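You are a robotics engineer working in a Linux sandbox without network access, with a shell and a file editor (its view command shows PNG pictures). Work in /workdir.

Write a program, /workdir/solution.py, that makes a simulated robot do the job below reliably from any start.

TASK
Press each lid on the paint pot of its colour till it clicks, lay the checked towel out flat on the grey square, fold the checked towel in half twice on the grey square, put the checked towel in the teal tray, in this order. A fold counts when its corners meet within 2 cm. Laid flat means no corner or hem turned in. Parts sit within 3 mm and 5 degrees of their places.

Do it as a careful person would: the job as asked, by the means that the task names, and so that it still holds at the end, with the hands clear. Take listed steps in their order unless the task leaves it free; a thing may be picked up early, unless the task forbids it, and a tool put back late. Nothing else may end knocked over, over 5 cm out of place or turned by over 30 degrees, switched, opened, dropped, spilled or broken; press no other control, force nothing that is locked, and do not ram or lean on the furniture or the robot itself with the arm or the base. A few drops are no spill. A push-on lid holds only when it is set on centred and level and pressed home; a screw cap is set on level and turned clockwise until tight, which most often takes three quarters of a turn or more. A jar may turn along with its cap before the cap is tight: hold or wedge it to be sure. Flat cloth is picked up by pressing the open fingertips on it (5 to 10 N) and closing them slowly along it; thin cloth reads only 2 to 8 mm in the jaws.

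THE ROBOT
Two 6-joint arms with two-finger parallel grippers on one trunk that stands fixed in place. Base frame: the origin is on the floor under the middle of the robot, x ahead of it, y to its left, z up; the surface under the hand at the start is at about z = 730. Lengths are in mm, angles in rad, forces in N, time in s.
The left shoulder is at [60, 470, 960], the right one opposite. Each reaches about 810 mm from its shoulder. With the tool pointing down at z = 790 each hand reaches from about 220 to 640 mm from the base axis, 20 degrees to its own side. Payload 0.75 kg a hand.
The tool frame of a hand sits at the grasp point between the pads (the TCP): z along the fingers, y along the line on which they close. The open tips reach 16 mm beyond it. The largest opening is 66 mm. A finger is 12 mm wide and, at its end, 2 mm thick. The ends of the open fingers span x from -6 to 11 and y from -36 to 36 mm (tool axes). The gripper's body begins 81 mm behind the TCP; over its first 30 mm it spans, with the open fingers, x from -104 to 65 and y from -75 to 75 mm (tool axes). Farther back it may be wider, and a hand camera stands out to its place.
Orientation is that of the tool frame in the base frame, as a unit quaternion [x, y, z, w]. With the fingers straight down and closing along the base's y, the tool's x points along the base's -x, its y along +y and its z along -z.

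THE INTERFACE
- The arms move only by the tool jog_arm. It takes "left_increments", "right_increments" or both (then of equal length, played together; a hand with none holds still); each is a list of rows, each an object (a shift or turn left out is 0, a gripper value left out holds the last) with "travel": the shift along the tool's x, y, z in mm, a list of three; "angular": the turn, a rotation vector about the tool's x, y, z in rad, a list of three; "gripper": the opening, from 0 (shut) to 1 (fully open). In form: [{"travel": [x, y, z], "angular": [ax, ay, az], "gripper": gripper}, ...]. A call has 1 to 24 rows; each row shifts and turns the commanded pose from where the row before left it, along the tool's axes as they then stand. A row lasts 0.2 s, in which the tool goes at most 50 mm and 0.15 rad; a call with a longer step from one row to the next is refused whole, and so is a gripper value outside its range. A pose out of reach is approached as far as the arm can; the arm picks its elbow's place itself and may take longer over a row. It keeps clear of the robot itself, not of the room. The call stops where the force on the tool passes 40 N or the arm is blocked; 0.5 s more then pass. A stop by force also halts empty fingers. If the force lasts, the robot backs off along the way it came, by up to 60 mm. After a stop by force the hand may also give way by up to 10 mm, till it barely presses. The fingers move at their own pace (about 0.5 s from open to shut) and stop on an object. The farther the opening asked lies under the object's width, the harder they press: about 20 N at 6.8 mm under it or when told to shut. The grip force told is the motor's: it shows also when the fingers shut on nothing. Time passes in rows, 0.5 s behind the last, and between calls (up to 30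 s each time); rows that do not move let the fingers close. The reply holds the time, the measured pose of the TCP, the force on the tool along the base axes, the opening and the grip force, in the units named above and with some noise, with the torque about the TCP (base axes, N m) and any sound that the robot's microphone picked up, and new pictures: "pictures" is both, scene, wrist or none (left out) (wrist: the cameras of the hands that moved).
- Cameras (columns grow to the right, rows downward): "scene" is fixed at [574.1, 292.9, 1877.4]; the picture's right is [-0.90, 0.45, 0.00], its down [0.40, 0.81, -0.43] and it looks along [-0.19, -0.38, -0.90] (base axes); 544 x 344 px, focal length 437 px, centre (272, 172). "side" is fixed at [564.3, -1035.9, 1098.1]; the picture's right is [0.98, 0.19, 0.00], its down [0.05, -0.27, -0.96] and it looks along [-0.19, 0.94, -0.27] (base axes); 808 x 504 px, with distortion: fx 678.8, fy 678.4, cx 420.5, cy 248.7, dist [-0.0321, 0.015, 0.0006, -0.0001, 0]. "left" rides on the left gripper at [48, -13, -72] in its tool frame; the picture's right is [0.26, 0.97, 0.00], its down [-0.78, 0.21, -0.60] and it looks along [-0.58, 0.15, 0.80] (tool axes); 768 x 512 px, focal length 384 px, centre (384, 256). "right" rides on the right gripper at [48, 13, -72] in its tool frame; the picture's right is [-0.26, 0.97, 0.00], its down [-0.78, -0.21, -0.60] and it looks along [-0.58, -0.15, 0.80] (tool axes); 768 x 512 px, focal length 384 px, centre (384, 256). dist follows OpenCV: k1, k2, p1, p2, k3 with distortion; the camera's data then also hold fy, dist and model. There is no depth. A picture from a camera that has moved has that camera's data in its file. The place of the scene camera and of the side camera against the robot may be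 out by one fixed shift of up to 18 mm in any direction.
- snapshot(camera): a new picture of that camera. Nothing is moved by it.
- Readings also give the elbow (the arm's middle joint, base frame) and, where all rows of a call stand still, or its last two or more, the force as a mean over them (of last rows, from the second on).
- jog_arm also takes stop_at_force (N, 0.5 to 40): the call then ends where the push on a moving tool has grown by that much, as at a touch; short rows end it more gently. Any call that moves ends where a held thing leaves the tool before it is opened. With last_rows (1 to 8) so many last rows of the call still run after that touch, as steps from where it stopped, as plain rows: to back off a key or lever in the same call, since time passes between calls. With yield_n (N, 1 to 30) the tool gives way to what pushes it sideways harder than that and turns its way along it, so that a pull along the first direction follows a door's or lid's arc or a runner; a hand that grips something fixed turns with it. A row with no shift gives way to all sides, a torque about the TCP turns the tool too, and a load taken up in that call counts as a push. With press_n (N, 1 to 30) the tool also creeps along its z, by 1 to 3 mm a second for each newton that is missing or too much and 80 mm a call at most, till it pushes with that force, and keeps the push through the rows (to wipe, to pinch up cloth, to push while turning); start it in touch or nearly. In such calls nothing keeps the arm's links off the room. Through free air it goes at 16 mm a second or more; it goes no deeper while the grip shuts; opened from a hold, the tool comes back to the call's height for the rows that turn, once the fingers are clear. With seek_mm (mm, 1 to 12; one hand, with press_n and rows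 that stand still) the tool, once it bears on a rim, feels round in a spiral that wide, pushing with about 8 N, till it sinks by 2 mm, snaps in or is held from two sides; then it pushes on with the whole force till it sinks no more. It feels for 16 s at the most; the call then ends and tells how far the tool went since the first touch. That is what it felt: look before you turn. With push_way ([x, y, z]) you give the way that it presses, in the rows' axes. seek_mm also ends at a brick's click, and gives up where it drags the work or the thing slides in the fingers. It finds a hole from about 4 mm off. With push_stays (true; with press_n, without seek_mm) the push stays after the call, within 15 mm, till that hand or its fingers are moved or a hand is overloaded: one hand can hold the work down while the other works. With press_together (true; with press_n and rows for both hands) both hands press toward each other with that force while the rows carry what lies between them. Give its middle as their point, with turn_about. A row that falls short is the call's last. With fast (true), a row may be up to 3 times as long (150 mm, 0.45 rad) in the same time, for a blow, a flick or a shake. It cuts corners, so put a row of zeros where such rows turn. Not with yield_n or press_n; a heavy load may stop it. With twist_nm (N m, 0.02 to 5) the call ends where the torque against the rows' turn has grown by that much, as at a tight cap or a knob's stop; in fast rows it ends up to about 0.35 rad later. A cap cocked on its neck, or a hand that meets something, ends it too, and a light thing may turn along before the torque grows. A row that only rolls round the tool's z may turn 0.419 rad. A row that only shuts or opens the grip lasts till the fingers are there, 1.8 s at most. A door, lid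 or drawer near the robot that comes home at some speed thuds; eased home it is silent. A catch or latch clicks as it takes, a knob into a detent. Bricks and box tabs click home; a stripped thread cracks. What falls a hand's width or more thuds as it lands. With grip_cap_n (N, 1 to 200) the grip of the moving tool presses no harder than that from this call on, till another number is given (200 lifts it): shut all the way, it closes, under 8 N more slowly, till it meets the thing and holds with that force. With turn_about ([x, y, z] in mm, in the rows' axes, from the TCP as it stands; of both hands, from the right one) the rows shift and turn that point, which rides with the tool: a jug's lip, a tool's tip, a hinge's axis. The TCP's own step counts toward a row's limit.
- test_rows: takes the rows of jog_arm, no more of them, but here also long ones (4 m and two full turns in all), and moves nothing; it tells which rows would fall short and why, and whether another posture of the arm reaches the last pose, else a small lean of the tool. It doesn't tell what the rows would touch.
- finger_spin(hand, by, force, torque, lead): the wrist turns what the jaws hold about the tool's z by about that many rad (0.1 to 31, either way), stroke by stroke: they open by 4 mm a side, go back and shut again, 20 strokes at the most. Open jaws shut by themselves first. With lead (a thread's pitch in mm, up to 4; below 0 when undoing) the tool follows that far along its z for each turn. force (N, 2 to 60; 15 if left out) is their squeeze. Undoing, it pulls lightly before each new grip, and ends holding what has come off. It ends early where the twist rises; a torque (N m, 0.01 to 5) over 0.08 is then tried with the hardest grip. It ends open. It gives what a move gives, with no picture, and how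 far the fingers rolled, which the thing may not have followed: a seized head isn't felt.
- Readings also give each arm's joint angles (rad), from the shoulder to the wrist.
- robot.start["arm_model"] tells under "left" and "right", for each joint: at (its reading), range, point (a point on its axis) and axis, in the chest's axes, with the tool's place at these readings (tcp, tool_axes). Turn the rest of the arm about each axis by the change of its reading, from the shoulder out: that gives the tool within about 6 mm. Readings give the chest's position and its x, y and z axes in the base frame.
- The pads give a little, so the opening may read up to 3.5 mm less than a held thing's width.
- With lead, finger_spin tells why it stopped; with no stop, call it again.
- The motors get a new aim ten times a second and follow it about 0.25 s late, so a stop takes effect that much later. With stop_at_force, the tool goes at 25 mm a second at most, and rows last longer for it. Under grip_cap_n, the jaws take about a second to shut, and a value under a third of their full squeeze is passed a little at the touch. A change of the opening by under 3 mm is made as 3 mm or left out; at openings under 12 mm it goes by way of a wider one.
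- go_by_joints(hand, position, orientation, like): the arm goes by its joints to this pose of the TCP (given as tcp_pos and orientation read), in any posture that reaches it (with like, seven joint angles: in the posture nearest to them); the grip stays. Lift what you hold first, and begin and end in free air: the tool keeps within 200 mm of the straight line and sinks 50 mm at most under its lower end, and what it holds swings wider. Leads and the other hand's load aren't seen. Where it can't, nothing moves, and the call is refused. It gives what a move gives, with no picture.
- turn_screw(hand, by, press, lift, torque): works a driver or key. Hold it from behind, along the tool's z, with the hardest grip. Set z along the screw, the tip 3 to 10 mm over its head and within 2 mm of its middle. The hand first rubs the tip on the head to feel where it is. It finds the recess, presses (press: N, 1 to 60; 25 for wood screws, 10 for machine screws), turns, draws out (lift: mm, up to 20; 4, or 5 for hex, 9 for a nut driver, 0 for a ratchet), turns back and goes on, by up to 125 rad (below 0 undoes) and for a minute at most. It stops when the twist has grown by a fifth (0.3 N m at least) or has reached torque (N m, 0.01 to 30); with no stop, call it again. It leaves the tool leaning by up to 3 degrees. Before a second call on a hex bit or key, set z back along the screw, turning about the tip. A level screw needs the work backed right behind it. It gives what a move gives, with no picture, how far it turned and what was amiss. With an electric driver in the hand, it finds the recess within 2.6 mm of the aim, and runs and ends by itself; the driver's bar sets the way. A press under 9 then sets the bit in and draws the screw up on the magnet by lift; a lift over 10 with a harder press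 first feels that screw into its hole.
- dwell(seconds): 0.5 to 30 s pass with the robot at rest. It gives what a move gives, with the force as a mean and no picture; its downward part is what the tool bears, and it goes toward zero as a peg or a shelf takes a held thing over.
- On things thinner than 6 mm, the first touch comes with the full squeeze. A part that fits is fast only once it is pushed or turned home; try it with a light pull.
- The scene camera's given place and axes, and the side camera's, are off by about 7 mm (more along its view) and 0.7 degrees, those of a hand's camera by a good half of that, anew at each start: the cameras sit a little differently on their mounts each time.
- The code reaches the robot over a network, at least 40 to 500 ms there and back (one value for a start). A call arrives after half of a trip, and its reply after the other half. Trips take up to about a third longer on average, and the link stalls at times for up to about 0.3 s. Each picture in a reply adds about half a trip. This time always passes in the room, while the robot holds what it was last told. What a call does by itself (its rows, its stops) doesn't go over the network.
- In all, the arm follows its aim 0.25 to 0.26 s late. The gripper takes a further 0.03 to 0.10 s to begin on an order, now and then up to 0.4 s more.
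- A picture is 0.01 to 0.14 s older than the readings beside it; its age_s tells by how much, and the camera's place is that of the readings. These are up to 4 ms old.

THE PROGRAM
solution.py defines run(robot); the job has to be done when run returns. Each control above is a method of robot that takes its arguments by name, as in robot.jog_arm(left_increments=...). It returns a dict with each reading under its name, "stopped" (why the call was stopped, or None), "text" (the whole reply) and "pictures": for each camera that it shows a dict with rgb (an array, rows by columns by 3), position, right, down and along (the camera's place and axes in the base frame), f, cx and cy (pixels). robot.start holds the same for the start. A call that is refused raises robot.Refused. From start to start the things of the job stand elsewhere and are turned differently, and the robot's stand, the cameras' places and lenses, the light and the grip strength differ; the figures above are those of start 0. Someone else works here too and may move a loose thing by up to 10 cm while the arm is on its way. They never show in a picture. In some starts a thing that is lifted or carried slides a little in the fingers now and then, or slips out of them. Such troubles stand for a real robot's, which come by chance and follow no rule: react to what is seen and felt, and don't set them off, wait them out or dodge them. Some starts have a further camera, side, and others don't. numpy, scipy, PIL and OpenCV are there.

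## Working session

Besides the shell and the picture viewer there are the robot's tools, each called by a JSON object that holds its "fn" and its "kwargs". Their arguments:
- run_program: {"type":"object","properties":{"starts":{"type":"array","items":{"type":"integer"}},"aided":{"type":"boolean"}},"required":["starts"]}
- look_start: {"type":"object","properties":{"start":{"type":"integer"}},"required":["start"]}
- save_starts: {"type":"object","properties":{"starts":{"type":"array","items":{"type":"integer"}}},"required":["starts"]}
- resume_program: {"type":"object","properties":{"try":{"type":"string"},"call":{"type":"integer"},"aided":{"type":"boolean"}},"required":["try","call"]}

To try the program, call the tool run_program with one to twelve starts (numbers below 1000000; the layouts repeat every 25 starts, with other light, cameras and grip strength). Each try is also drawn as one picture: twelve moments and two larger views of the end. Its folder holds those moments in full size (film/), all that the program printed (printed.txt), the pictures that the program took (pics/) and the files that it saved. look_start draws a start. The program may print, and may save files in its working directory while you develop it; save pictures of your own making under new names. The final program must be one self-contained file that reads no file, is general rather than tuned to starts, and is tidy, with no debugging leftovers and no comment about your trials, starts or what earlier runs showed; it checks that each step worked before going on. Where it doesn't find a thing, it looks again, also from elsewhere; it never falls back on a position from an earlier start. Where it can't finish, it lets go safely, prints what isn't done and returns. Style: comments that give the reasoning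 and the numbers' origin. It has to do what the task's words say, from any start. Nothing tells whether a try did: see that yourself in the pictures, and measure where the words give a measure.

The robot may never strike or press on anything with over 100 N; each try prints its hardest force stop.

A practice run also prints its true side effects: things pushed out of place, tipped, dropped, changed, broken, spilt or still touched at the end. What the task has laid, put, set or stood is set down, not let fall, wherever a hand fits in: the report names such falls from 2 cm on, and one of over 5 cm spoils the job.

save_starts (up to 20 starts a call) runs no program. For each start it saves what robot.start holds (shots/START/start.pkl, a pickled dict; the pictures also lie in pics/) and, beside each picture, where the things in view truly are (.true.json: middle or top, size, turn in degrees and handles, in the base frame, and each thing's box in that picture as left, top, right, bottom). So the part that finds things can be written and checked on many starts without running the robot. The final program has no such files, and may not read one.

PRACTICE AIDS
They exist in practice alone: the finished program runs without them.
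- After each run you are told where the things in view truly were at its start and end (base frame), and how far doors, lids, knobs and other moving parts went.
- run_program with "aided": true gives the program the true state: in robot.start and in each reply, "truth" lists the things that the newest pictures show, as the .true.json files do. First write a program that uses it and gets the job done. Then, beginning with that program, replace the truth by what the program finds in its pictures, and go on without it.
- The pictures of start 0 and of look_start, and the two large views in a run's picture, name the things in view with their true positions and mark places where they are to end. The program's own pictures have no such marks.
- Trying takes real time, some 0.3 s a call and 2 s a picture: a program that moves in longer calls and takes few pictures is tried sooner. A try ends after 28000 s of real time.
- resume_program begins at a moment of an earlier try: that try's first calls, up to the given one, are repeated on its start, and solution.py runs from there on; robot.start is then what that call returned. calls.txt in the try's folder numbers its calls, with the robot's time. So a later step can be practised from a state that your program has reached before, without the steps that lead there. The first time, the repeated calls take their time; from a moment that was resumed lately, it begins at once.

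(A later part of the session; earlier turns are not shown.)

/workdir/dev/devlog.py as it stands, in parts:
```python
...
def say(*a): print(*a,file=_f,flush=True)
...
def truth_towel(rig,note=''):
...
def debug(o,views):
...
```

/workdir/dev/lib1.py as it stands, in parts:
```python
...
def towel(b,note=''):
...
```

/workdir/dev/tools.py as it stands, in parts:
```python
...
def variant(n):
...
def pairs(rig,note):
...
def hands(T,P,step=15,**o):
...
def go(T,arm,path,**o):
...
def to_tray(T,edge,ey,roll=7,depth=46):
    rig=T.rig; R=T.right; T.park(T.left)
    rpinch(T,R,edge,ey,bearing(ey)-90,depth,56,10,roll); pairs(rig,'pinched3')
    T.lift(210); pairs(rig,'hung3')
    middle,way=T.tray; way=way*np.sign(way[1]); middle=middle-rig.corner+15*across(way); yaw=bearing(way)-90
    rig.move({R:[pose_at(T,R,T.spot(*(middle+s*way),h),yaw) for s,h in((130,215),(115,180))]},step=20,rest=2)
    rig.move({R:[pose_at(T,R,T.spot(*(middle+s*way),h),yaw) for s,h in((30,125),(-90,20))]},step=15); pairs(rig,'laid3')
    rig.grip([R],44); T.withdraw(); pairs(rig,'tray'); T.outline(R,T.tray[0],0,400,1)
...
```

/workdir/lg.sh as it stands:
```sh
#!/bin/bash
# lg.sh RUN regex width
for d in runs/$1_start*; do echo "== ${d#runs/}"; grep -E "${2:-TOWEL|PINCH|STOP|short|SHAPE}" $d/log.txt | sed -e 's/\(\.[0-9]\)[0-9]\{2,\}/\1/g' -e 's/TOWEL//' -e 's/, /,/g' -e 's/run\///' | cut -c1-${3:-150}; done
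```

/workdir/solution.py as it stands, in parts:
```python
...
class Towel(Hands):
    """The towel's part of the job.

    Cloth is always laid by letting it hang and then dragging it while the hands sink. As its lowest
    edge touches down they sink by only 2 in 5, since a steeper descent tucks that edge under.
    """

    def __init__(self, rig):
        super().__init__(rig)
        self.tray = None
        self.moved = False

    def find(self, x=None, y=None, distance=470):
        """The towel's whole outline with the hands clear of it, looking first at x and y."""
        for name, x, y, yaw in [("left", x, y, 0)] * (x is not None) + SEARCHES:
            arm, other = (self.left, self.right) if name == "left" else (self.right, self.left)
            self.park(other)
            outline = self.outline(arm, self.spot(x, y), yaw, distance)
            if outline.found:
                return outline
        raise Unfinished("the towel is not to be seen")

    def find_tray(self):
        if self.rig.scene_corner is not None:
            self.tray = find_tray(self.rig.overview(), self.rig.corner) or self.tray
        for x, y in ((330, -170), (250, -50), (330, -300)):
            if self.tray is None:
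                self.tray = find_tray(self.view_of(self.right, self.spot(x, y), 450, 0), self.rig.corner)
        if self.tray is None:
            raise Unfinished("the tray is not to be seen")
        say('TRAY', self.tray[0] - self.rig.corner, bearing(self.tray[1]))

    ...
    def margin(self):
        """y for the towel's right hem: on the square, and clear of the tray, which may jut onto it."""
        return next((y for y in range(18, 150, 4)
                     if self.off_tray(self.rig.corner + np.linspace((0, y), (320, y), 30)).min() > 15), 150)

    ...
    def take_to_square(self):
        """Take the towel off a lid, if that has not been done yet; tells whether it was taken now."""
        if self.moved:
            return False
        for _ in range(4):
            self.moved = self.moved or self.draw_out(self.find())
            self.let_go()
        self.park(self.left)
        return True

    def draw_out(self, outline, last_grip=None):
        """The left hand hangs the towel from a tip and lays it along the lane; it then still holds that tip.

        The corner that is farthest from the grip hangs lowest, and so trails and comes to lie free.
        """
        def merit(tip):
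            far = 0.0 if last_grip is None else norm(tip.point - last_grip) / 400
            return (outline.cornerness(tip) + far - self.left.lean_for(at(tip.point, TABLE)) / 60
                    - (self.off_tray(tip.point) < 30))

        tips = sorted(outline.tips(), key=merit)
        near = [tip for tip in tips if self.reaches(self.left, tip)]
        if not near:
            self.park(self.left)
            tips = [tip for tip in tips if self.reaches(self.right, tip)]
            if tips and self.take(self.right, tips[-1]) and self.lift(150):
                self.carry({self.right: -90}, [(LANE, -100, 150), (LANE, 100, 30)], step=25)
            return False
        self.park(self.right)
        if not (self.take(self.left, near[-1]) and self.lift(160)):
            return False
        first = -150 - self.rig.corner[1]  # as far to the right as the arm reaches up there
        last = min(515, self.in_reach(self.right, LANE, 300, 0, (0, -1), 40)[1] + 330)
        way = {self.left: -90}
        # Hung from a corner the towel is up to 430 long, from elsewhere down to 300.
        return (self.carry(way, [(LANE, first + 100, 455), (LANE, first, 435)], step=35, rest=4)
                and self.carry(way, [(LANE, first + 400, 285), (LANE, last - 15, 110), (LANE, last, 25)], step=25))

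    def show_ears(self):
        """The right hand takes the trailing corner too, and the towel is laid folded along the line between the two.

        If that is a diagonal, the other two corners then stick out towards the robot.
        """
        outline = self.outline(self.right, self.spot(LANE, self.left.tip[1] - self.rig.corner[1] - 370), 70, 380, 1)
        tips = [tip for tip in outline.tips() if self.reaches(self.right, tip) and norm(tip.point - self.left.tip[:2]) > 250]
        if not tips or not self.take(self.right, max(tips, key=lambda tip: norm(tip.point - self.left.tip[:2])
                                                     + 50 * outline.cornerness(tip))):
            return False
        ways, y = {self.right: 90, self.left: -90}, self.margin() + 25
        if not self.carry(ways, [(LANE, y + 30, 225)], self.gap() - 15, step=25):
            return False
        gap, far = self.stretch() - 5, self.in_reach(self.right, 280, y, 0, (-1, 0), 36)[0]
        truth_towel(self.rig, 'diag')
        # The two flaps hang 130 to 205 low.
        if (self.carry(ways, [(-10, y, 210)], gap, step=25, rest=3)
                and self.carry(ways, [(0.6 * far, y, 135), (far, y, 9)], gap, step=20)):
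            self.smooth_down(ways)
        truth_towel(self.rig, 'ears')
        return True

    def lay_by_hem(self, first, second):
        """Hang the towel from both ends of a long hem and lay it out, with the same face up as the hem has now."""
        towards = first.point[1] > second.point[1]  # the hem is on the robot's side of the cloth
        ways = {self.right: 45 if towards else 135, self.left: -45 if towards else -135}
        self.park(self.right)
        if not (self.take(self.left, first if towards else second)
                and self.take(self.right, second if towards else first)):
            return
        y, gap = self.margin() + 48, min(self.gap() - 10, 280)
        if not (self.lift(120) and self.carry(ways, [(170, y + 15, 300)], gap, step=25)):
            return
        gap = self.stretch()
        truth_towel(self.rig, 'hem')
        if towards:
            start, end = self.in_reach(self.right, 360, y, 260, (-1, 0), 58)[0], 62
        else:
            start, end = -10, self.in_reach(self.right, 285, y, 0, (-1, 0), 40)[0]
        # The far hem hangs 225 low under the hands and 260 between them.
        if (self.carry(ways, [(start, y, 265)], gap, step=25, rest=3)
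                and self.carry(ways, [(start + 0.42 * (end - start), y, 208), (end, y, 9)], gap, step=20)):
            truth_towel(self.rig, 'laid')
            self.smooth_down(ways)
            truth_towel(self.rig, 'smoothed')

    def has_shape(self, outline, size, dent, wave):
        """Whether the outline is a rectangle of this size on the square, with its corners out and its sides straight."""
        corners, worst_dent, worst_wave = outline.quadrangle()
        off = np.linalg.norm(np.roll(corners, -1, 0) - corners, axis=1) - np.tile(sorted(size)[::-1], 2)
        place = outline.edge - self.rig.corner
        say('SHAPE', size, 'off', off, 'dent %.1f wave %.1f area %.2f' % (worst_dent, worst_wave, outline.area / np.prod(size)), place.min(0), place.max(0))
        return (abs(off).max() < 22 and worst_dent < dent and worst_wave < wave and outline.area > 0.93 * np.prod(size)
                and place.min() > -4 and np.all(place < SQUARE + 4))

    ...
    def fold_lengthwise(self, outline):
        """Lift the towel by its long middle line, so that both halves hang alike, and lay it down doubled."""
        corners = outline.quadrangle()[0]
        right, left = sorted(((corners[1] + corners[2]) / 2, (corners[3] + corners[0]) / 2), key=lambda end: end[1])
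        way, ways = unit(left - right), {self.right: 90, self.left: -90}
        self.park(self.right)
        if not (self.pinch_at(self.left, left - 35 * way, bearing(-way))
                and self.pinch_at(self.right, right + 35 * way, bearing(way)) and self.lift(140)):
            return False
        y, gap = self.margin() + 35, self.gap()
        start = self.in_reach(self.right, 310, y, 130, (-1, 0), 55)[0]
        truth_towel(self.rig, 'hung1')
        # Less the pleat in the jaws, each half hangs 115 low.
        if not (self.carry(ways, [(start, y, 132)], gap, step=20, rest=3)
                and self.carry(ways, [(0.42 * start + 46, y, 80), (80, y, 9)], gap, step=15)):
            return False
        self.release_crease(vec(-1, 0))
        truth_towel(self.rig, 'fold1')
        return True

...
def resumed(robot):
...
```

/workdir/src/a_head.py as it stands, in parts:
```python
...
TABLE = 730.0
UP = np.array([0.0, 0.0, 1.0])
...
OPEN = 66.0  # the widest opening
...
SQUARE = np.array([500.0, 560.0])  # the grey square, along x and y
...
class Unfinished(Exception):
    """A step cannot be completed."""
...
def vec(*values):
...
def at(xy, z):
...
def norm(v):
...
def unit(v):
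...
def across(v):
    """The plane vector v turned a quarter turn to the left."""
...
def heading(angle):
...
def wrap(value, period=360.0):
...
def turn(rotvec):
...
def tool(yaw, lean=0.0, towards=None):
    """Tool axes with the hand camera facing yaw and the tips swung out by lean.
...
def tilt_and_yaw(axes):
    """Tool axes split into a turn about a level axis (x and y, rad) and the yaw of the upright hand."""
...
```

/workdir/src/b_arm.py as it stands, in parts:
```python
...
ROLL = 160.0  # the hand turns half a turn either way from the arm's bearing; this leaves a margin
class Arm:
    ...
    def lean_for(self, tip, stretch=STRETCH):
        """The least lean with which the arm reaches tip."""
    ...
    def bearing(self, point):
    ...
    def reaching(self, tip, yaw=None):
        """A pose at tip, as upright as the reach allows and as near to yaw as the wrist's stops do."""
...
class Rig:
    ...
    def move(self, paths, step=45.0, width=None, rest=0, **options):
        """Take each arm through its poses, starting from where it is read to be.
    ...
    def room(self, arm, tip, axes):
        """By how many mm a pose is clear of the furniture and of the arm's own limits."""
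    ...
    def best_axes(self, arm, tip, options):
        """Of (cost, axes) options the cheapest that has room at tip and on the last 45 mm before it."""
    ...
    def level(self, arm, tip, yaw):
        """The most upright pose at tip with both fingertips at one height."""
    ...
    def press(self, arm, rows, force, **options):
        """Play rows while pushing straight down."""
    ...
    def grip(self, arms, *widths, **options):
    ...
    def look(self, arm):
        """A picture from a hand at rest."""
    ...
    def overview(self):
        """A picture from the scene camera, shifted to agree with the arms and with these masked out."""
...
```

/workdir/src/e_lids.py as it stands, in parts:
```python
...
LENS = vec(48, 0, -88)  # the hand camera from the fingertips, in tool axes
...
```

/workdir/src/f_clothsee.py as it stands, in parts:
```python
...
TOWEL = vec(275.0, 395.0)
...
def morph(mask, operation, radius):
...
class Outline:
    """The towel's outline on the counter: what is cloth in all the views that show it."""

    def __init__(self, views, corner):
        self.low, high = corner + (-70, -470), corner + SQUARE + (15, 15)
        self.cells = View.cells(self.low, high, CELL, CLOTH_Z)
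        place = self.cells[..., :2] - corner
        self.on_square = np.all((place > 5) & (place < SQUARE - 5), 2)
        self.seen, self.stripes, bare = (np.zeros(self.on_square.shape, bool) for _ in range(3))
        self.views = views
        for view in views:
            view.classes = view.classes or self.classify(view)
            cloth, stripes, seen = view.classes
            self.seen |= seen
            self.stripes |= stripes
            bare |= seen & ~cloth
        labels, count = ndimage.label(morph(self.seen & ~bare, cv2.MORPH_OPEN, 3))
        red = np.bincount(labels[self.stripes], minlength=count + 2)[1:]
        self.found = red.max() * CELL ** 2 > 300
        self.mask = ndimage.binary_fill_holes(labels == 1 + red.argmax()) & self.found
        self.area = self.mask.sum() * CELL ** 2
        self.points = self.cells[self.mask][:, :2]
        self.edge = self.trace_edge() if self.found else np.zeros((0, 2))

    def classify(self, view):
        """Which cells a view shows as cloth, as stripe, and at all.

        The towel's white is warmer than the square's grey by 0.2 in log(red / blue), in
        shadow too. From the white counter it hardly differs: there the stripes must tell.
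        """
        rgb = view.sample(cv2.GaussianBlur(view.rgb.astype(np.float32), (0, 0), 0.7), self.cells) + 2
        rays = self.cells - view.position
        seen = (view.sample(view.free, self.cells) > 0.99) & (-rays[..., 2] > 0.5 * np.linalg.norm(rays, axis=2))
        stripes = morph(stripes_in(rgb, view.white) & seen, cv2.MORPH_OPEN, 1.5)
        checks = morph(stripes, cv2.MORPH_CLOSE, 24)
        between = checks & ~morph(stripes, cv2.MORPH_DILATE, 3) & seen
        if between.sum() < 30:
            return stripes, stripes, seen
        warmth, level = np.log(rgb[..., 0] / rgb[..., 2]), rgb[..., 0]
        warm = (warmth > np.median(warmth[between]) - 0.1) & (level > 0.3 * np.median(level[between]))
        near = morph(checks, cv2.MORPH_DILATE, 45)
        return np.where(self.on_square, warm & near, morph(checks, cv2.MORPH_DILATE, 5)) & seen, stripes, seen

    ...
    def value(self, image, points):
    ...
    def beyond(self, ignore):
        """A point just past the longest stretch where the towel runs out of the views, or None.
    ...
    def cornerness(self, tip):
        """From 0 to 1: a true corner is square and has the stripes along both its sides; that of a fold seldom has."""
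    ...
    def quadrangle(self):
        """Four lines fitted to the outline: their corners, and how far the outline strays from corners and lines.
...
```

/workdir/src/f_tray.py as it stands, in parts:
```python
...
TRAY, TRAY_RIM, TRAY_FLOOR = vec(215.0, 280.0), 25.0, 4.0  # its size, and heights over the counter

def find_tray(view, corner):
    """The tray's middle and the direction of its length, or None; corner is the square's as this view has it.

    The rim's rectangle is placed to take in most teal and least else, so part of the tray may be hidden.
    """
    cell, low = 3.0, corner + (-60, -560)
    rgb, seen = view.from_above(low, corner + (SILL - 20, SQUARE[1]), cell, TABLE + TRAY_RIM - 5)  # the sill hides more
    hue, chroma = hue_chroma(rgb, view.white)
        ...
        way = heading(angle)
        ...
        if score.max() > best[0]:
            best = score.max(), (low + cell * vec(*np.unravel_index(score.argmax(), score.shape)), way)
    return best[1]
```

```bash
cd /workdir && python3 - <<'E'
import re
def sub(path,a,b):
    s=open(path).read(); assert s.count(a)==1,(path,a,s.count(a)); open(path,'w').write(s.replace(a,b))
f='src/f_clothsee.py'
sub(f,'''    def __init__(self, views, corner):
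''','''    def __init__(self, views, corner, tray):
''')
sub(f,'''        self.on_square = np.all((place > 5) & (place < SQUARE - 5), 2)
        self.seen, self.stripes, bare = (np.zeros(self.on_square.shape, bool) for _ in range(3))''',
'''        self.dark = np.all((place > 5) & (place < SQUARE - 5), 2) | (tray.outside(self.cells) < -10)  # the ground
        self.seen, self.stripes, bare = (np.zeros(self.dark.shape, bool) for _ in range(3))''')
sub(f,'np.where(self.on_square, warm','np.where(self.dark, warm')
sub(f,'''        The towel's white is warmer than the square's grey by 0.2 in log(red / blue), in
        shadow too. From the white counter it hardly differs: there the stripes must tell.''',
'''        The towel's white is warmer than the square's grey by 0.2 in log(red / blue), in shadow too,
        and than the tray by more. From the white counter it hardly differs: there the stripes must tell.''')
f='src/f_tray.py'
sub(f,'''

def find_tray(view, corner):
    """The tray's middle and the direction of its length, or None; corner is the square's as this view has it.
''','''

class Tray(namedtuple("Tray", "middle way")):
    """The tray's middle, and the direction of its length towards the left."""

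    def outside(self, points):
        """How far points lie outside the rim; negative inside it."""
        return np.max(abs((points[..., :2] - self.middle) @ np.array([across(self.way), self.way]).T) - TRAY / 2, -1)


def find_tray(view, corner):
    """The tray, or None; corner is the square's as this view has it.
''')
sub(f,"best = score.max(), (low + cell","best = score.max(), Tray(low + cell")
E
cat > src/g_towel.py <<'E'
# ---------------------------------------------------------------- handling cloth

SIGHT = unit(vec(-0.26, 0, 1.04))  # the middle of the part of the picture that the fingers leave free
JAWS = 50.0  # the opening that a pinch begins with; from under 40 the stiff cloth raises no pleat
# How far inside a corner it is pinched at the first, second and third try. Nearer to it, the tip stays bent.
DEPTHS = (43, 50, 58)
SQUEEZE = 16.0  # with a set force the jaws close on against the friction of the counter; without, they stall


class Hands:
    """Looking at cloth, pinching it, carrying it and letting it go."""

    def __init__(self, rig):
        self.rig, self.left, self.right = rig, rig.left, rig.right
        self.tray = None
        self.twist = {}  # for each hand that holds cloth: its yaw less the bearing that the cloth has from it

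    def spot(self, x, y, height=0.0):
        return at(self.rig.corner + (x, y), TABLE + height)

    def in_reach(self, arm, x, y, height, way, lean):
        """x and y from the square's corner, moved along way until the arm reaches them with this lean."""
        place = vec(x, y)
        while arm.lean_for(self.spot(*place, height)) > lean and norm(place - (x, y)) < 300:
            place += 5 * vec(*way)
        return place

    def park(self, arm):
        tip = self.spot(70, 520, 270) if arm is self.left else self.spot(70, -330, 250)
        if norm(arm.tip - tip) > 30:
            self.rig.travel(arm, *arm.reaching(tip), width=OPEN)

    def view_of(self, arm, point, distance, yaw):
        """A picture with point in the free part, from as straight above as the arm reaches."""
        poses = []
        for lean in range(0, 51, 5):
            axes = tool(yaw, lean, arm.bearing(point))
            tip = at(point, TABLE) - axes @ (LENS + distance * SIGHT)
            poses.append((min(self.rig.room(arm, tip, axes), 20), -lean, tip, axes))
            if poses[-1][0] == 20:
                break
        self.rig.travel(arm, *max(poses, key=lambda pose: pose[:2])[2:], height=TABLE + 90, width=OPEN)
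        return self.rig.look(arm)

    def outline(self, arm, point, yaw=0.0, distance=470, most=4):
        """Look at point, and on from there until all of the towel is seen."""
        views = []
        while point is not None and len(views) < most:
            views.append(self.view_of(arm, point, distance, yaw))
            outline = Outline(views, self.rig.corner, self.tray)
            point = outline.beyond([other.tip for other in self.twist])
        debug(outline, views)
        return outline

    # ---- taking hold

    def touch(self, arm, middle, axes, opening, force, above=0.0):
        """Bring the fingertips down on cloth and press; from 4 mm above a single layer the press finds it."""
        self.rig.travel(arm, at(middle, TABLE + 45 + above), axes, height=TABLE + 90, width=opening)
        for height, step in ((15, 12), (4, 8)):
            if self.rig.move({arm: (at(middle, TABLE + height + above), axes)}, step=step, stop_at_force=16)["stopped"]:
                break
        self.rig.press(arm, [{}] * 4, force)

    @staticmethod
    def stroke(arm, shift, widths):
        """Rows that shift the hand along the counter in even steps, one for each opening (None keeps the last)."""
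        travel = (arm.pose()[1].T @ at(shift / len(widths), 0)).tolist()
        return [{"travel": travel} if width is None else {"travel": travel, "gripper": width / OPEN} for width in widths]

    def pinch(self, arm, middle, axes, way, opening=JAWS):
        """Press both fingertips on the cloth and shut them; tells whether they hold it."""
        self.touch(arm, middle, axes, opening, 8)
        self.rig.press(arm, [{"gripper": 0.0}, {}, {}], 8, grip_cap_n=SQUEEZE)
        return self.caught(arm, axes, way)

    def astride(self, arm, point, way, roll):
        """Axes with the jaws along way, and the finger that lies behind set lower by roll."""
        options = [(abs(lean) + abs(wrap(yaw - arm.bearing(point))) / 10,
                    turn(at(-across(way), 0) * np.radians(roll)) @ tool(yaw, lean))
                   for yaw in bearing(way) + vec(-90, 90) for lean in range(-48, 49, 4)]
        return self.rig.best_axes(arm, at(point, TABLE), options)

    def pinch_edge(self, arm, edge, inward, depth, roll):
        """Pinch all layers at an edge: one finger pins them depth inside it, the other shoves them up from the counter.

        A plain pinch takes the top layer alone. The roll makes up for the layers under the inner finger.
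        """
        opening = depth + 10
        axes = self.astride(arm, edge + depth * inward, inward, roll)
        self.touch(arm, edge + (depth - opening / 2) * inward, axes, opening, 10, 2)
        # The jaws take four rows to shut; meanwhile the hand follows, so that the inner finger stands still.
        self.rig.press(arm, self.stroke(arm, opening / 2 * inward, [0] * 4) + [{}, {}], 10, grip_cap_n=SQUEEZE)
        return self.caught(arm, axes, bearing(inward))

    def caught(self, arm, axes, way):
        """Lift a pinch off the counter, and note how it holds the cloth if it does."""
        self.rig.move({arm: (arm.tip + 16 * UP, axes)}, step=10, width=0)
        say('PINCH', arm.name, arm.tip[:2] - self.rig.corner, 'twist', int(wrap(tilt_and_yaw(axes)[1] - way)), arm.width, arm.squeeze)
        if self.holds(arm):
            self.twist[arm] = wrap(tilt_and_yaw(axes)[1] - way)
        return arm in self.twist

    @staticmethod
    def holds(*arms):
        """A pleat reads from 1.5 mm for one layer to 14 for four."""
        return all(0.8 < arm.width < 20 for arm in arms)

    def hold_for(self, arm, outline, tip, depth, way):
        """The hand's pose for a pinch about depth inside a tip of the outline, its pleat along way if that can be.

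        Both fingers have to find cloth.
        """
        inside = morph(outline.mask, cv2.MORPH_ERODE, 4)
        wish = tip.point + depth * tip.inward
        shifts = np.array([along * tip.inward + aside * across(tip.inward)
                           for along in range(0, 29, 2) for aside in range(-20, 21, 2)])
        options, middles = [], {}
        side = 1 if arm is self.left else -1
        for twist in side * np.arange(-45, 121, 15):  # the wrist can keep these while the cloth is carried
            yaw = way + twist
            feet = np.array([jaw * (JAWS / 2) * across(heading(yaw)) + end * heading(yaw)
                             for jaw in (-1, 1) for end in (-3, 3)])
            costs = np.linalg.norm(shifts, axis=1) + 50 * ~outline.value(inside, (wish + shifts)[:, None] + feet).all(1)
            for lean in range(-49, 50, 7):
                axes = tool(yaw, lean)
                middles[id(axes)] = wish + shifts[costs.argmin()]
                options.append((costs.min() + 25 * abs(np.sin(np.radians(twist))) + abs(twist) / 20 + abs(lean) / 3, axes))
        axes = self.rig.best_axes(arm, at(wish, TABLE), options)
        return middles[id(axes)], axes

    def take(self, arm, tip, way=None):
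        """Look at a tip of the outline from nearby, for it may have been moved, and pinch it; deeper at each try."""
        for depth in DEPTHS:
            yaw = arm.bearing(tip.point) + np.clip(wrap(bearing(tip.inward) - arm.bearing(tip.point)), -120, 120)
            outline = self.outline(arm, tip.point + 20 * tip.inward, yaw, 260, 1)
            near = [other for other in outline.tips() if norm(other.point - tip.point) < 50]
            if not near:
                return False
            tip = min(near, key=lambda other: norm(other.point - tip.point) + other.angle / 5)
            along = bearing(tip.inward) if way is None else way
            middle, axes = self.hold_for(arm, outline, tip, depth, along)
            say('TIP', tip.point - self.rig.corner, int(bearing(tip.inward)), 'depth', int(norm(middle - tip.point)))
            if self.pinch(arm, middle, axes, along):
                return True
        return False

    # ---- carrying

    def held(self, arm, tip, way):
        """A pose at tip in which the held cloth has the bearing way; level if near the counter."""
        yaw, towards = way + self.twist[arm], arm.bearing(tip)
        if tip[2] < TABLE + 12 and abs(wrap(yaw - towards)) < ROLL:
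            return self.rig.level(arm, tip, yaw)
        pose = arm.reaching(tip, yaw)
        if self.rig.room(arm, *pose) > 12:
            return pose
        yaw = tilt_and_yaw(pose[1])[1]
        return tip, self.rig.best_axes(arm, tip, [(abs(lean) + abs(aside) / 7, tool(yaw, lean, towards + aside))
                                                  for lean in range(-20, 66, 5) for aside in range(-40, 41, 20)])

    def carry(self, ways, stations, gap=0.0, step=25):
        """Carry the cloth through stations (x, y, height); the second of two hands keeps gap to the left."""
        for x, y, height in stations:
            poses = {arm: self.held(arm, self.spot(x, y + k * gap, height), way) for k, (arm, way) in enumerate(ways.items())}
            if not self.shift(poses, step):
                return False
        return True

    def shift(self, poses, step):
        """Move the hands that hold cloth; tells whether they got there and still hold it."""
        for _ in range(4):  # a pleat that settles in the jaws stops the call just as one that leaves them
            stopped = self.rig.move(poses, step=step)["stopped"]
            if not stopped or "left the tool" not in stopped or not self.holds(*poses):
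                break
        return not stopped and self.holds(*poses)

    def lift(self, height):
        return self.shift({arm: (at(arm.tip, TABLE + height), arm.pose()[1]) for arm in self.twist}, 25)

    def gap(self):
        return norm(self.left.tip - self.right.tip)

    def stretch(self):
        """Draw the hands apart until the cloth between them is taut, and give the gap at which it just is."""
        arms, pulls = (self.left, self.right), []
        while self.gap() < norm(TOWEL) and self.holds(*arms) and len(pulls) < 30:
            way = unit(self.left.tip - self.right.tip)
            self.rig.move({arm: (arm.tip + side * 6 * way, arm.pose()[1]) for arm, side in zip(arms, (1, -1))}, step=6)
            pulls.append((self.right.force - self.left.force) @ way)
            if pulls[-1] > min(min(pulls) + 7, 22):  # the least pull read is the joints' friction
                break
        say('TAUT', round(self.gap()), np.array(pulls))
        return self.gap() - 14

    # ---- letting go

    def smooth_down(self, shifts):
        """Open the fingers while they press and shift outward, which draws each pleat flat."""
        for arm, shift in shifts.items():
            self.rig.press(arm, [{}] * 3, 4)
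            self.rig.press(arm, self.stroke(arm, shift, [*np.linspace(0, JAWS, 5)[1:], None]) + [{}], 4,
                           push_stays=True, grip_cap_n=200)
        self.withdraw()

    def unhook(self, arm, point, outward, opening, above=0.0):
        """An edge stays bent back after a pinch: one finger pins the cloth at point, the other sweeps the edge flat."""
        self.touch(arm, point, self.astride(arm, point, outward, 6), 0, 8, 5 + above)
        self.rig.press(arm, self.stroke(arm, opening / 2 * outward, np.linspace(0, opening, 5)[1:]) + [{}, {}], 8,
                       grip_cap_n=200)
        self.withdraw(arm)

    def let_go(self, opening=JAWS):
        """Set down whatever is held and open the hands."""
        if not self.twist:
            return
        for arm in self.twist:
            if self.holds(arm) and arm.tip[2] > TABLE + 50:
                way = tilt_and_yaw(arm.pose()[1])[1] - self.twist[arm]
                self.rig.move({arm: self.held(arm, at(arm.tip, TABLE + 35), way)}, step=25, stop_at_force=20)
        self.rig.grip(self.twist, opening)
        self.withdraw()

    def withdraw(self, *arms):
        self.rig.move({arm: (arm.tip + 70 * UP, arm.pose()[1]) for arm in arms or self.twist}, step=20)
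        self.twist = {}

E
cat > src/h_job.py <<'E'
# ---------------------------------------------------------------- spreading, folding and putting away

LANE = 95.0  # x, from the square's corner, of the line that the towel is drawn out along
# Where a hand looks for the towel: x and y from the square's corner, and yaw; the right hand looks right of y = -100.
SEARCHES = [(90, -60, -60), (150, 250, 0), (250, -200, 0), (100, -380, 0), (330, 350, 0)]
# The towel's outline after no, one and two folds, and in the tray: its sides, by how much these may be
# shorter and longer, and how far it may stray from its corners and from straight sides. A neat towel
# measures within 7 mm on all of these; a corner or hem that is turned in or sticks out makes 15 or more.
Shape = namedtuple("Shape", "size shorter longer dent wave")
FLAT, HALF = Shape(TOWEL, 13, 10, 13, 10), Shape(TOWEL / (2, 1), 12, 10, 14, 10)
QUARTER, STORED = Shape(TOWEL / 2, 9, 13, 16, 12), Shape(TOWEL / 2, 16, 18, 20, 16)


class Towel(Hands):
    """The towel's part of the job.

    Cloth is always laid by letting it hang and then dragging it while the hands sink. As its lowest
    edge touches down they sink by only 2 in 5, since a steeper descent tucks that edge under.
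    """

    def __init__(self, rig):
        super().__init__(rig)
        self.moved = False  # off the lids
        self.last_grip, self.lays = None, 0  # of the spreading
        self.steps_done = 0  # of laying flat, folding, folding again and putting away

    def run(self):
        """Look, and do the step that the towel's shape calls for; after one that went wrong, spread it afresh."""
        self.find_tray()
        outline, tried = self.find(), 0
        for _ in range(40):
            where = 150, 230
            if tried == 3 and self.has_shape(outline, STORED) and self.tray.outside(outline.edge).max() < 0:
                self.steps_done = 4
                return
            if tried >= 2 and self.lies_as(outline, QUARTER):
                self.steps_done = tried = 3
                self.put_away(outline)
                where = self.tray.middle - self.rig.corner
            elif tried >= 1 and self.lies_as(outline, HALF):
                self.steps_done = tried = 2
                self.fold_across(outline)
                where = 130, 130
            elif self.lies_as(outline, FLAT):
                self.steps_done = tried = 1
                self.fold_lengthwise(outline)
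            else:
                self.steps_done = tried = 0
                self.spread(outline)
            self.let_go()
            truth_towel(self.rig, 'step%d' % tried)
            outline = self.find(where)
        raise Unfinished("the towel does not come out neatly")

    def find(self, where=None):
        """The towel's whole outline with the hands clear of it, looking first where it is expected."""
        for x, y, yaw in ([] if where is None else [(*where, 0)]) + SEARCHES:
            stored = self.tray.outside(self.spot(x, y)) < -50
            arm, other = (self.right, self.left) if y < -100 or stored else (self.left, self.right)
            self.park(other)
            outline = self.outline(arm, self.spot(x, y), yaw)
            if outline.found:
                return outline
        raise Unfinished("the towel is not to be seen")

    def find_tray(self):
        self.park(self.right)
        if self.rig.scene_corner is not None:
            self.tray = find_tray(self.rig.overview(), self.rig.corner) or self.tray
        for x, y in ((330, -170), (250, -50), (330, -300)):
            if self.tray is None:
                self.tray = find_tray(self.view_of(self.right, self.spot(x, y), 450, 0), self.rig.corner)
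        if self.tray is None:
            raise Unfinished("the tray is not to be seen")
        say('TRAY', self.tray[0] - self.rig.corner, bearing(self.tray[1]))

    def has_shape(self, outline, shape):
        corners, dent, wave = outline.quadrangle()
        off = np.linalg.norm(np.roll(corners, -1, 0) - corners, axis=1) - np.tile(sorted(shape.size)[::-1], 2)
        place = outline.edge - self.rig.corner
        if abs(off).max() < 60: say('SHAPE', shape.size, 'off', off, 'dent %.1f wave %.1f area %.2f' % (dent, wave, outline.area / shape.size.prod()), place.min(0), place.max(0))
        return -shape.shorter < off.min() and off.max() < shape.longer and dent < shape.dent and wave < shape.wave

    def lies_as(self, outline, shape):
        """Whether the towel has this shape and lies on the square."""
        place = outline.edge - self.rig.corner
        return self.has_shape(outline, shape) and place.min() > -2 and np.all(place < SQUARE + 2)

    def margin(self):
        """y for the towel's right hem: on the square, and clear of the tray, which may jut onto it."""
        return next((y for y in range(22, 150, 4)
                     if self.tray.outside(self.rig.corner + np.linspace((0, y), (320, y), 30)).min() > 15), 150)

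    def reaches(self, arm, tip):
        return arm.lean_for(at(tip.point + DEPTHS[0] * tip.inward, TABLE)) <= 42

    # ---- spreading

    def take_to_square(self):
        """Take the towel off a lid, if that has not been done yet; tells whether it was taken now."""
        if self.moved:
            return False
        self.find_tray()
        for _ in range(4):
            self.moved = self.moved or self.draw_out(self.find())
            self.let_go()
        self.park(self.left)
        return True

    def spread(self, outline):
        """One move towards a flat towel: lay it by a long hem if one shows, else draw it out to bare its corners."""
        hems = [(score + 0.2 * min(map(outline.cornerness, ends)) + 0.1 * (ends[0].point[1] > ends[1].point[1]), *ends)
                for score, *ends in outline.hems() if score > 0.4 and self.can_take(*ends)]
        say('HEMS', round(outline.area / TOWEL.prod(), 2), [round(float(h[0]), 2) for h in outline.hems()], [round(float(h[0]), 2) for h in hems])
        # A fold that runs along the stripes looks like a hem: start afresh if two lays have not opened the towel.
        if hems and self.lays < (5 if outline.area > 0.75 * TOWEL.prod() else 2):
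            self.last_grip, self.lays = None, self.lays + 1
            self.lay_by_hem(*max(hems, key=lambda hem: hem[0])[1:])
            return
        sure = self.last_grip is not None or max(map(outline.cornerness, outline.tips()), default=0) > 0.6
        drawn = self.draw_out(outline)
        truth_towel(self.rig, 'drawn')
        self.last_grip, self.lays = self.left.tip[:2] if drawn else None, 0
        if drawn and sure and self.show_ears():
            self.last_grip = None

    def can_take(self, *ends):
        right, left = sorted(ends, key=lambda tip: tip.point[1])
        return (unit(left.point - right.point)[1] > 0.3 and self.reaches(self.right, right)
                and self.reaches(self.left, left))

    def draw_out(self, outline):
        """The left hand hangs the towel from a tip and lays it along the lane; it then still holds that tip.

        The corner that is farthest from the grip hangs lowest, and so trails and comes to lie free.
        """
        def merit(tip):
            far = 0.0 if self.last_grip is None else norm(tip.point - self.last_grip) / 400
            return (outline.cornerness(tip) + far - self.left.lean_for(at(tip.point, TABLE)) / 60
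                    - (self.tray.outside(tip.point) < 30))

        tips = sorted(outline.tips(), key=merit)
        near = [tip for tip in tips if self.reaches(self.left, tip)]
        if not near:
            self.park(self.left)
            tips = [tip for tip in tips if self.reaches(self.right, tip)]
            if tips and self.take(self.right, tips[-1]) and self.lift(150):
                self.carry({self.right: -90}, [(LANE, -100, 250), (LANE, 100, 30)])
            return False
        self.park(self.right)
        if not (self.take(self.left, near[-1]) and self.lift(160)):
            return False
        first = -150 - self.rig.corner[1]  # as far to the right as the arm reaches up there
        last = min(515, self.in_reach(self.right, LANE, 300, 0, (0, -1), 40)[1] + 330)
        way = {self.left: -90}
        # Hung from a corner the towel is up to 430 long, from elsewhere down to 300.
        return (self.carry(way, [(LANE, first + 100, 455), (LANE, first, 435)], step=35)
                and self.carry(way, [(LANE, first + 400, 285), (LANE, last - 15, 110), (LANE, last, 25)]))

    def show_ears(self):
        """The right hand takes the trailing corner too, and the towel is laid folded along the line between the two.

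        If that is a diagonal, the other two corners then stick out towards the robot.
        """
        held = self.left.tip[:2]
        outline = self.outline(self.right, self.spot(LANE, held[1] - self.rig.corner[1] - 370), 70, 380, 1)
        tips = [tip for tip in outline.tips() if self.reaches(self.right, tip) and norm(tip.point - held) > 250]
        if not tips or not self.take(self.right, max(tips, key=lambda tip: norm(tip.point - held) + 50 * outline.cornerness(tip))):
            return False
        ways, y = {self.right: 90, self.left: -90}, self.margin() + 25
        if not self.carry(ways, [(LANE, y + 30, 225)], self.gap() - 15):
            return False
        gap, far = self.stretch() - 5, self.in_reach(self.right, 280, y, 0, (-1, 0), 36)[0]
        # The two flaps hang 130 to 205 low.
        if self.carry(ways, [(-10, y, 210), (0.6 * far, y, 135), (far, y, 9)], gap, 20):
            self.smooth_down({self.left: vec(0, 30), self.right: vec(0, -30)})
        return True

    def lay_by_hem(self, first, second):
        """Hang the towel from both ends of a long hem and lay it out, with the same face up as the hem has now.

        The pleats run along the hem; slanting ones would leave ridges across the towel.
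        """
        towards = first.point[1] > second.point[1]  # the hem is on the robot's side of the cloth
        left, right = (first, second) if towards else (second, first)
        way, ways = bearing(left.point - right.point), {self.right: 90, self.left: -90}
        self.park(self.right)
        if not (self.take(self.left, left, way + 180) and self.take(self.right, right, way)):
            return
        y, gap = self.margin() + 40, min(self.gap() - 10, 290)
        if not (self.lift(120) and self.carry(ways, [(170, y + 15, 300)], gap)):
            return
        gap = self.stretch()
        truth_towel(self.rig, 'hem')
        if towards:
            start, end = self.in_reach(self.right, 380, y, 260, (-1, 0), 58)[0], 92
        else:
            start, end = -10, max(230, self.in_reach(self.right, 270, y, 0, (-1, 0), 40)[0])
        # The far hem hangs 220 low under the hands and 255 between them.
        if self.carry(ways, [(start, y, 260), (start + 0.42 * (end - start), y, 205), (end, y, 9)], gap, 20):
            truth_towel(self.rig, 'laid')
            outward = -33 if towards else 33
            self.smooth_down({self.left: vec(outward, 8), self.right: vec(outward, -8)})

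    # ---- folding

    @staticmethod
    def ends(outline):
        """The right and the left short side of the towel's outline, each as its near and its far corner."""
        corners = outline.quadrangle()[0]
        sides = sorted((corners[[1, 2]], corners[[3, 0]]), key=lambda side: side[:, 1].sum())
        return [side[side[:, 0].argsort()] for side in sides]

    def pinch_along(self, arm, point, way):
        """Raise a pleat at point, along way as nearly as the arm's reach allows."""
        axes = self.rig.best_axes(arm, at(point, TABLE), [(abs(lean) + 2 * abs(twist), tool(way + twist, lean))
                                                          for lean in range(-48, 49, 3) for twist in range(-24, 25, 8)])
        return any(self.pinch(arm, point, axes, way, opening) for opening in (JAWS, 58, 64))

    def fold_lengthwise(self, outline):
        """Lift the towel by its long middle line, so that both halves hang alike, and lay it down doubled."""
        right, left = (side.mean(0) for side in self.ends(outline))
        way, ways = unit(left - right), {self.right: 90, self.left: -90}
        self.park(self.right)
        if not (self.pinch_along(self.left, left - 35 * way, bearing(-way))
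                and self.pinch_along(self.right, right + 35 * way, bearing(way)) and self.lift(140)):
            return
        y, gap = self.margin() + 35, self.gap()
        start = self.in_reach(self.right, 310, y, 130, (-1, 0), 55)[0]
        end = max(55, 268 - self.rig.corner[0])  # any nearer, and the hands would meet the robot's bench
        # Less the pleat in the jaws, each half hangs 115 low.
        if self.carry(ways, [(start, y, 132), (start + 0.52 * (end - start), y, 80), (end, y, 9)], gap, 15):
            self.rig.grip(self.twist, 14)  # the pleat would stay standing: push it over
            self.rig.move({arm: (arm.tip + (-22, 0, 2), arm.pose()[1]) for arm in self.twist}, step=12)
            self.withdraw()

    def fold_across(self, outline):
        """Take the left end of the doubled towel over to its right end."""
        right, left = self.ends(outline)
        way, side = unit(right.mean(0) - left.mean(0)), unit(left[0] - left[1])
        self.park(self.right)
        if not self.pinch_edge(self.left, left[1] + FOLD2 * side, way, 44, 5):
            return
        start = self.left.tip[:2] - self.rig.corner
        # The pinch is 44 mm inside one end and has to land as far inside the other.
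        end = right[1] + FOLD2 * side - 45 * way - self.rig.corner
        arc = [(*(start + share * (end - start)), height) for share, height in ((0.15, 80), (0.5, 140), (0.8, 90), (1, 22))]
        if self.carry({self.left: bearing(way)}, arc, step=18):
            self.let_go(30)
            truth_towel(self.rig, 'hooked')
            self.unhook(self.left, self.rig.corner + end - 32 * way, way, OPEN)

    # ---- putting away

    def slide(self, middle, point):
        """Slide the folded towel until the right hand reaches point; gives the shift. Pressed layers slide as one."""
        way, place = vec(-0.3, -0.95), point - self.rig.corner
        shift = self.in_reach(self.right, *place, 0, way, 12) - place
        if norm(shift) == 0:
            return shift
        self.touch(self.left, middle, self.rig.level(self.left, at(middle + shift, TABLE), -45)[1], OPEN, 6, 4)
        start = self.left.tip
        self.rig.press(self.left, self.stroke(self.left, shift + 8 * way, [None] * int(2 + norm(shift) / 10)) + [{}], 6)
        shift = (self.left.tip - start)[:2]
        self.withdraw(self.left)
        return shift

    def put_away(self, outline):
        """Draw the folded towel into the tray by the corner where its own four meet, so that these cannot part."""
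        right, left = self.ends(outline)
        way = unit(left.mean(0) - right.mean(0))
        edge = right[1] + 28 * unit(right[0] - right[1])
        edge = edge + self.slide(np.mean([right, left], (0, 1)), edge + 48 * way)
        self.park(self.left)
        self.find_tray()
        if not any(self.pinch_edge(self.right, edge, way, depth, 7) for depth in (48, 54)):
            return
        truth_towel(self.rig, 'pinched3')
        middle, along = self.tray.middle - self.rig.corner, self.tray.way
        # In the end the pinch lies 40 mm beyond the towel's middle and 50 to its right; the towel trails
        # aslant behind it. At 130 mm up, the side that droops from the pinch clears the rim.
        start, end = self.right.tip[:2] - self.rig.corner, middle - 40 * across(along) - 48 * along
        back = 0.5 * across(along) + 0.87 * along
        if (self.carry({self.right: bearing(way)}, [(*start, 60), (*(0.85 * start + 0.15 * end), 125)], step=18)
                and self.carry({self.right: bearing(along)},
                               [(*(end + 150 * back), 130), (*(end + 50 * back), 70), (*end, 22)], step=15)):
            self.let_go(44)
            truth_towel(self.rig, 'released')
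            self.unhook(self.right, self.rig.corner + end + 12 * along, -along, 56, TRAY_FLOOR)

FOLD2 = 35

E
cat > dev/e39.py <<'E'
def run(robot):
    global FOLD2
    rig=resumed(robot); T=Towel(rig); L,R=rig.left,rig.right; V=variant(3); T.find_tray(); FOLD2=[28,44,66][V]
    o=T.find((150,230)); T.lies_as(o,HALF); T.fold_across(o); T.let_go(); pairs(rig,'fold2')
    o=T.find((130,130)); T.lies_as(o,QUARTER); T.put_away(o); T.let_go(); pairs(rig,'tray')
    o=T.find(T.tray.middle-rig.corner); T.has_shape(o,STORED); say('SHAPE rim',T.tray.outside(o.edge).max())
E
rm -rf tmp/var/*; python3 mk.py dev/tools.py dev/e39.py --from 027_start3
```

```text
(no output)
```

{"fn": "resume_program", "kwargs": {"try": "031_start3", "call": 237, "aided": true}}

```text
start 3: the program ran to its end; ended at 584 s after 67 calls; force stops 0; side effects: none; picture: runs/066_start3/film.png
truly, at the start (base frame, mm): four-pot paint set middle [448.0, -371.0, 750.0], turned -88.0 degrees; blue paint lid middle [410.0, -449.0, 735.0], turned -44.0 degrees; yellow paint lid middle [282.0, -402.0, 735.0], turned 35.0 degrees; purple paint lid middle [263.0, -271.0, 735.0], turned -177.0 degrees; orange paint lid middle [469.0, -273.0, 735.0], turned -80.0 degrees; checked towel middle [346.0, -118.0, 747.0], its own corners [[270.0, 24.0, 749.0], [266.0, -66.0, 731.0], [480.0, -183.0, 731.0], [465.0, -134.0, 733.0]], 24% lying open; grey square top [480.0, 295.0, 730.0], turned -90.0 degrees; towel tray top [622.0, -160.0, 734.0], turned -90.0 degrees; teal tray middle [622.0, -160.0, 742.0], turned -90.0 degrees
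truly, at the end (base frame, mm): four-pot paint set middle [448.0, -371.0, 750.0], turned -88.0 degrees; blue paint lid middle [410.0, -449.0, 735.0], turned -44.0 degrees; yellow paint lid middle [282.0, -402.0, 735.0], turned 35.0 degrees; purple paint lid middle [263.0, -271.0, 735.0], turned -177.0 degrees; orange paint lid middle [469.0, -273.0, 735.0], turned -80.0 degrees; checked towel middle [615.0, -124.0, 749.0], its own corners [[505.0, -92.0, 731.0], [684.0, -238.0, 735.0], [673.0, -242.0, 735.0], [660.0, -210.0, 743.0]], 31% lying open; grey square top [480.0, 295.0, 730.0], turned -90.0 degrees; towel tray top [622.0, -160.0, 734.0], turned -90.0 degrees; yellow t-shirt middle [447.0, 699.0, 782.0], its own corners (two of the hem, then the upper outer ends) [[544.0, 730.0, 779.0], [541.0, 666.0, 785.0], [475.0, 644.0, 780.0], [468.0, 755.0, 780.0]], the middle of its top edge [546.0, 700.0, 777.0], 27% lying open; folded yellow t-shirt middle [465.0, 693.0, 760.0], turned -89.0 degrees; folded yellow t-shirt middle [460.0, 697.0, 740.0], turned -91.0 degrees; teal tray middle [622.0, -160.0, 742.0], turned -90.0 degrees
```

```bash
cd /workdir && ./lg.sh 066 'VARI|PAIRS|PINCH|STOP|short|SHAPE|TOWEL|put_away/pinch_edge' | sed 's/edges.*//'; python3 mont.py tmp/m.png 3 0.7 runs/066*/o*.png
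```

```text
== 066_start3
VARIANT 0
SHAPE [137.5 395. ] off [1.7 0.5 5.1 1. ] dent 8.3 wave 2.7 area 1.03 [85.3 11.5] [228.5 413.5]
PINCH left [205.7 368.4] twist 90 2.4 16.3
#19  hooked [[216,14,1],[214,13,2],[192,1,6],[192,38,11]] 0.26 769.0 
#26  fold2 [[225,14,1],[223,12,2],[206,-1,7],[200,36,9]] 0.26 770.0 
PAIRS fold2 [3,38,34,22,25,33]
SHAPE [137.5 197.5] off [-4.6  0.3 20.   4.5] dent 14.5 wave 7.3 area 1.07 [93.6 -2.8] [248.  215.5]
PINCH right [198.2  11.9] twist -91 4.3 17.3
#44  pinched3 [[221,-15,15],[213,10,21],[202,9,19],[186,12,19]] 0.26 770.0 
#52  released [[275,-108,1],[451,-249,5],[442,-252,9],[430,-226,16]] 0.31 788.0 
#60  tray [[275,-107,1],[454,-253,5],[443,-257,5],[430,-225,13]] 0.31 787.0 
PAIRS tray [231,35,195,11,225,37]
SHAPE rim 28.7
```

View /workdir/tmp/m.png

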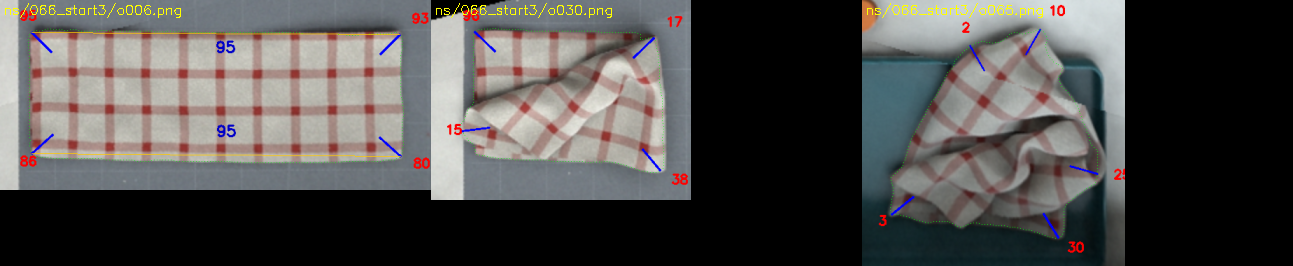

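{"fn": "resume_program", "kwargs": {"try": "031_start3", "call": 237, "aided": true}}

```text
start 3: the program ran to its end; ended at 577 s after 65 calls; force stops 0; side effects: none; picture: runs/067_start3/film.png
truly, at the start (base frame, mm): four-pot paint set middle [448.0, -371.0, 750.0], turned -88.0 degrees; blue paint lid middle [410.0, -449.0, 735.0], turned -44.0 degrees; yellow paint lid middle [282.0, -402.0, 735.0], turned 35.0 degrees; purple paint lid middle [263.0, -271.0, 735.0], turned -177.0 degrees; orange paint lid middle [469.0, -273.0, 735.0], turned -80.0 degrees; checked towel middle [346.0, -118.0, 747.0], its own corners [[270.0, 24.0, 749.0], [266.0, -66.0, 731.0], [480.0, -183.0, 731.0], [465.0, -134.0, 733.0]], 24% lying open; grey square top [480.0, 295.0, 730.0], turned -90.0 degrees; towel tray top [622.0, -160.0, 734.0], turned -90.0 degrees; teal tray middle [622.0, -160.0, 742.0], turned -90.0 degrees
truly, at the end (base frame, mm): four-pot paint set middle [448.0, -371.0, 750.0], turned -88.0 degrees; blue paint lid middle [410.0, -449.0, 735.0], turned -44.0 degrees; yellow paint lid middle [282.0, -402.0, 735.0], turned 35.0 degrees; purple paint lid middle [263.0, -271.0, 735.0], turned -177.0 degrees; orange paint lid middle [469.0, -273.0, 735.0], turned -80.0 degrees; checked towel middle [629.0, -131.0, 742.0], its own corners [[669.0, -242.0, 740.0], [670.0, -248.0, 740.0], [674.0, -191.0, 740.0], [656.0, -218.0, 748.0]], 25% lying open; grey square top [480.0, 295.0, 730.0], turned -90.0 degrees; towel tray top [622.0, -160.0, 734.0], turned -90.0 degrees; yellow t-shirt middle [447.0, 699.0, 782.0], its own corners (two of the hem, then the upper outer ends) [[544.0, 730.0, 779.0], [541.0, 666.0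, 785.0], [475.0, 644.0, 780.0], [468.0, 755.0, 780.0]], the middle of its top edge [546.0, 700.0, 777.0], 27% lying open; folded yellow t-shirt middle [465.0, 693.0, 760.0], turned -89.0 degrees; folded yellow t-shirt middle [460.0, 697.0, 740.0], turned -91.0 degrees; teal tray middle [622.0, -160.0, 742.0], turned -90.0 degrees
```

{"fn": "resume_program", "kwargs": {"try": "031_start3", "call": 237, "aided": true}}

```text
start 3: the program ran to its end; ended at 580 s after 67 calls; force stops 0; side effects: none; picture: runs/068_start3/film.png
truly, at the start (base frame, mm): four-pot paint set middle [448.0, -371.0, 750.0], turned -88.0 degrees; blue paint lid middle [410.0, -449.0, 735.0], turned -44.0 degrees; yellow paint lid middle [282.0, -402.0, 735.0], turned 35.0 degrees; purple paint lid middle [263.0, -271.0, 735.0], turned -177.0 degrees; orange paint lid middle [469.0, -273.0, 735.0], turned -80.0 degrees; checked towel middle [346.0, -118.0, 747.0], its own corners [[270.0, 24.0, 749.0], [266.0, -66.0, 731.0], [480.0, -183.0, 731.0], [465.0, -134.0, 733.0]], 24% lying open; grey square top [480.0, 295.0, 730.0], turned -90.0 degrees; towel tray top [622.0, -160.0, 734.0], turned -90.0 degrees; teal tray middle [622.0, -160.0, 742.0], turned -90.0 degrees
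truly, at the end (base frame, mm): four-pot paint set middle [448.0, -371.0, 750.0], turned -88.0 degrees; blue paint lid middle [410.0, -449.0, 735.0], turned -44.0 degrees; yellow paint lid middle [282.0, -402.0, 735.0], turned 35.0 degrees; purple paint lid middle [263.0, -271.0, 735.0], turned -177.0 degrees; orange paint lid middle [469.0, -273.0, 735.0], turned -80.0 degrees; checked towel middle [621.0, -142.0, 740.0], its own corners [[686.0, -236.0, 735.0], [684.0, -234.0, 737.0], [672.0, -241.0, 736.0], [671.0, -229.0, 747.0]], 27% lying open; grey square top [480.0, 295.0, 730.0], turned -90.0 degrees; towel tray top [622.0, -160.0, 734.0], turned -90.0 degrees; yellow t-shirt middle [447.0, 699.0, 782.0], its own corners (two of the hem, then the upper outer ends) [[544.0, 730.0, 779.0], [541.0, 666.0, 785.0], [475.0, 644.0, 780.0], [468.0, 755.0, 780.0]], the middle of its top edge [546.0, 700.0, 777.0], 27% lying open; folded yellow t-shirt middle [465.0, 693.0, 760.0], turned -89.0 degrees; folded yellow t-shirt middle [460.0, 697.0, 740.0], turned -91.0 degrees; teal tray middle [622.0, -160.0, 742.0], turned -90.0 degrees
```

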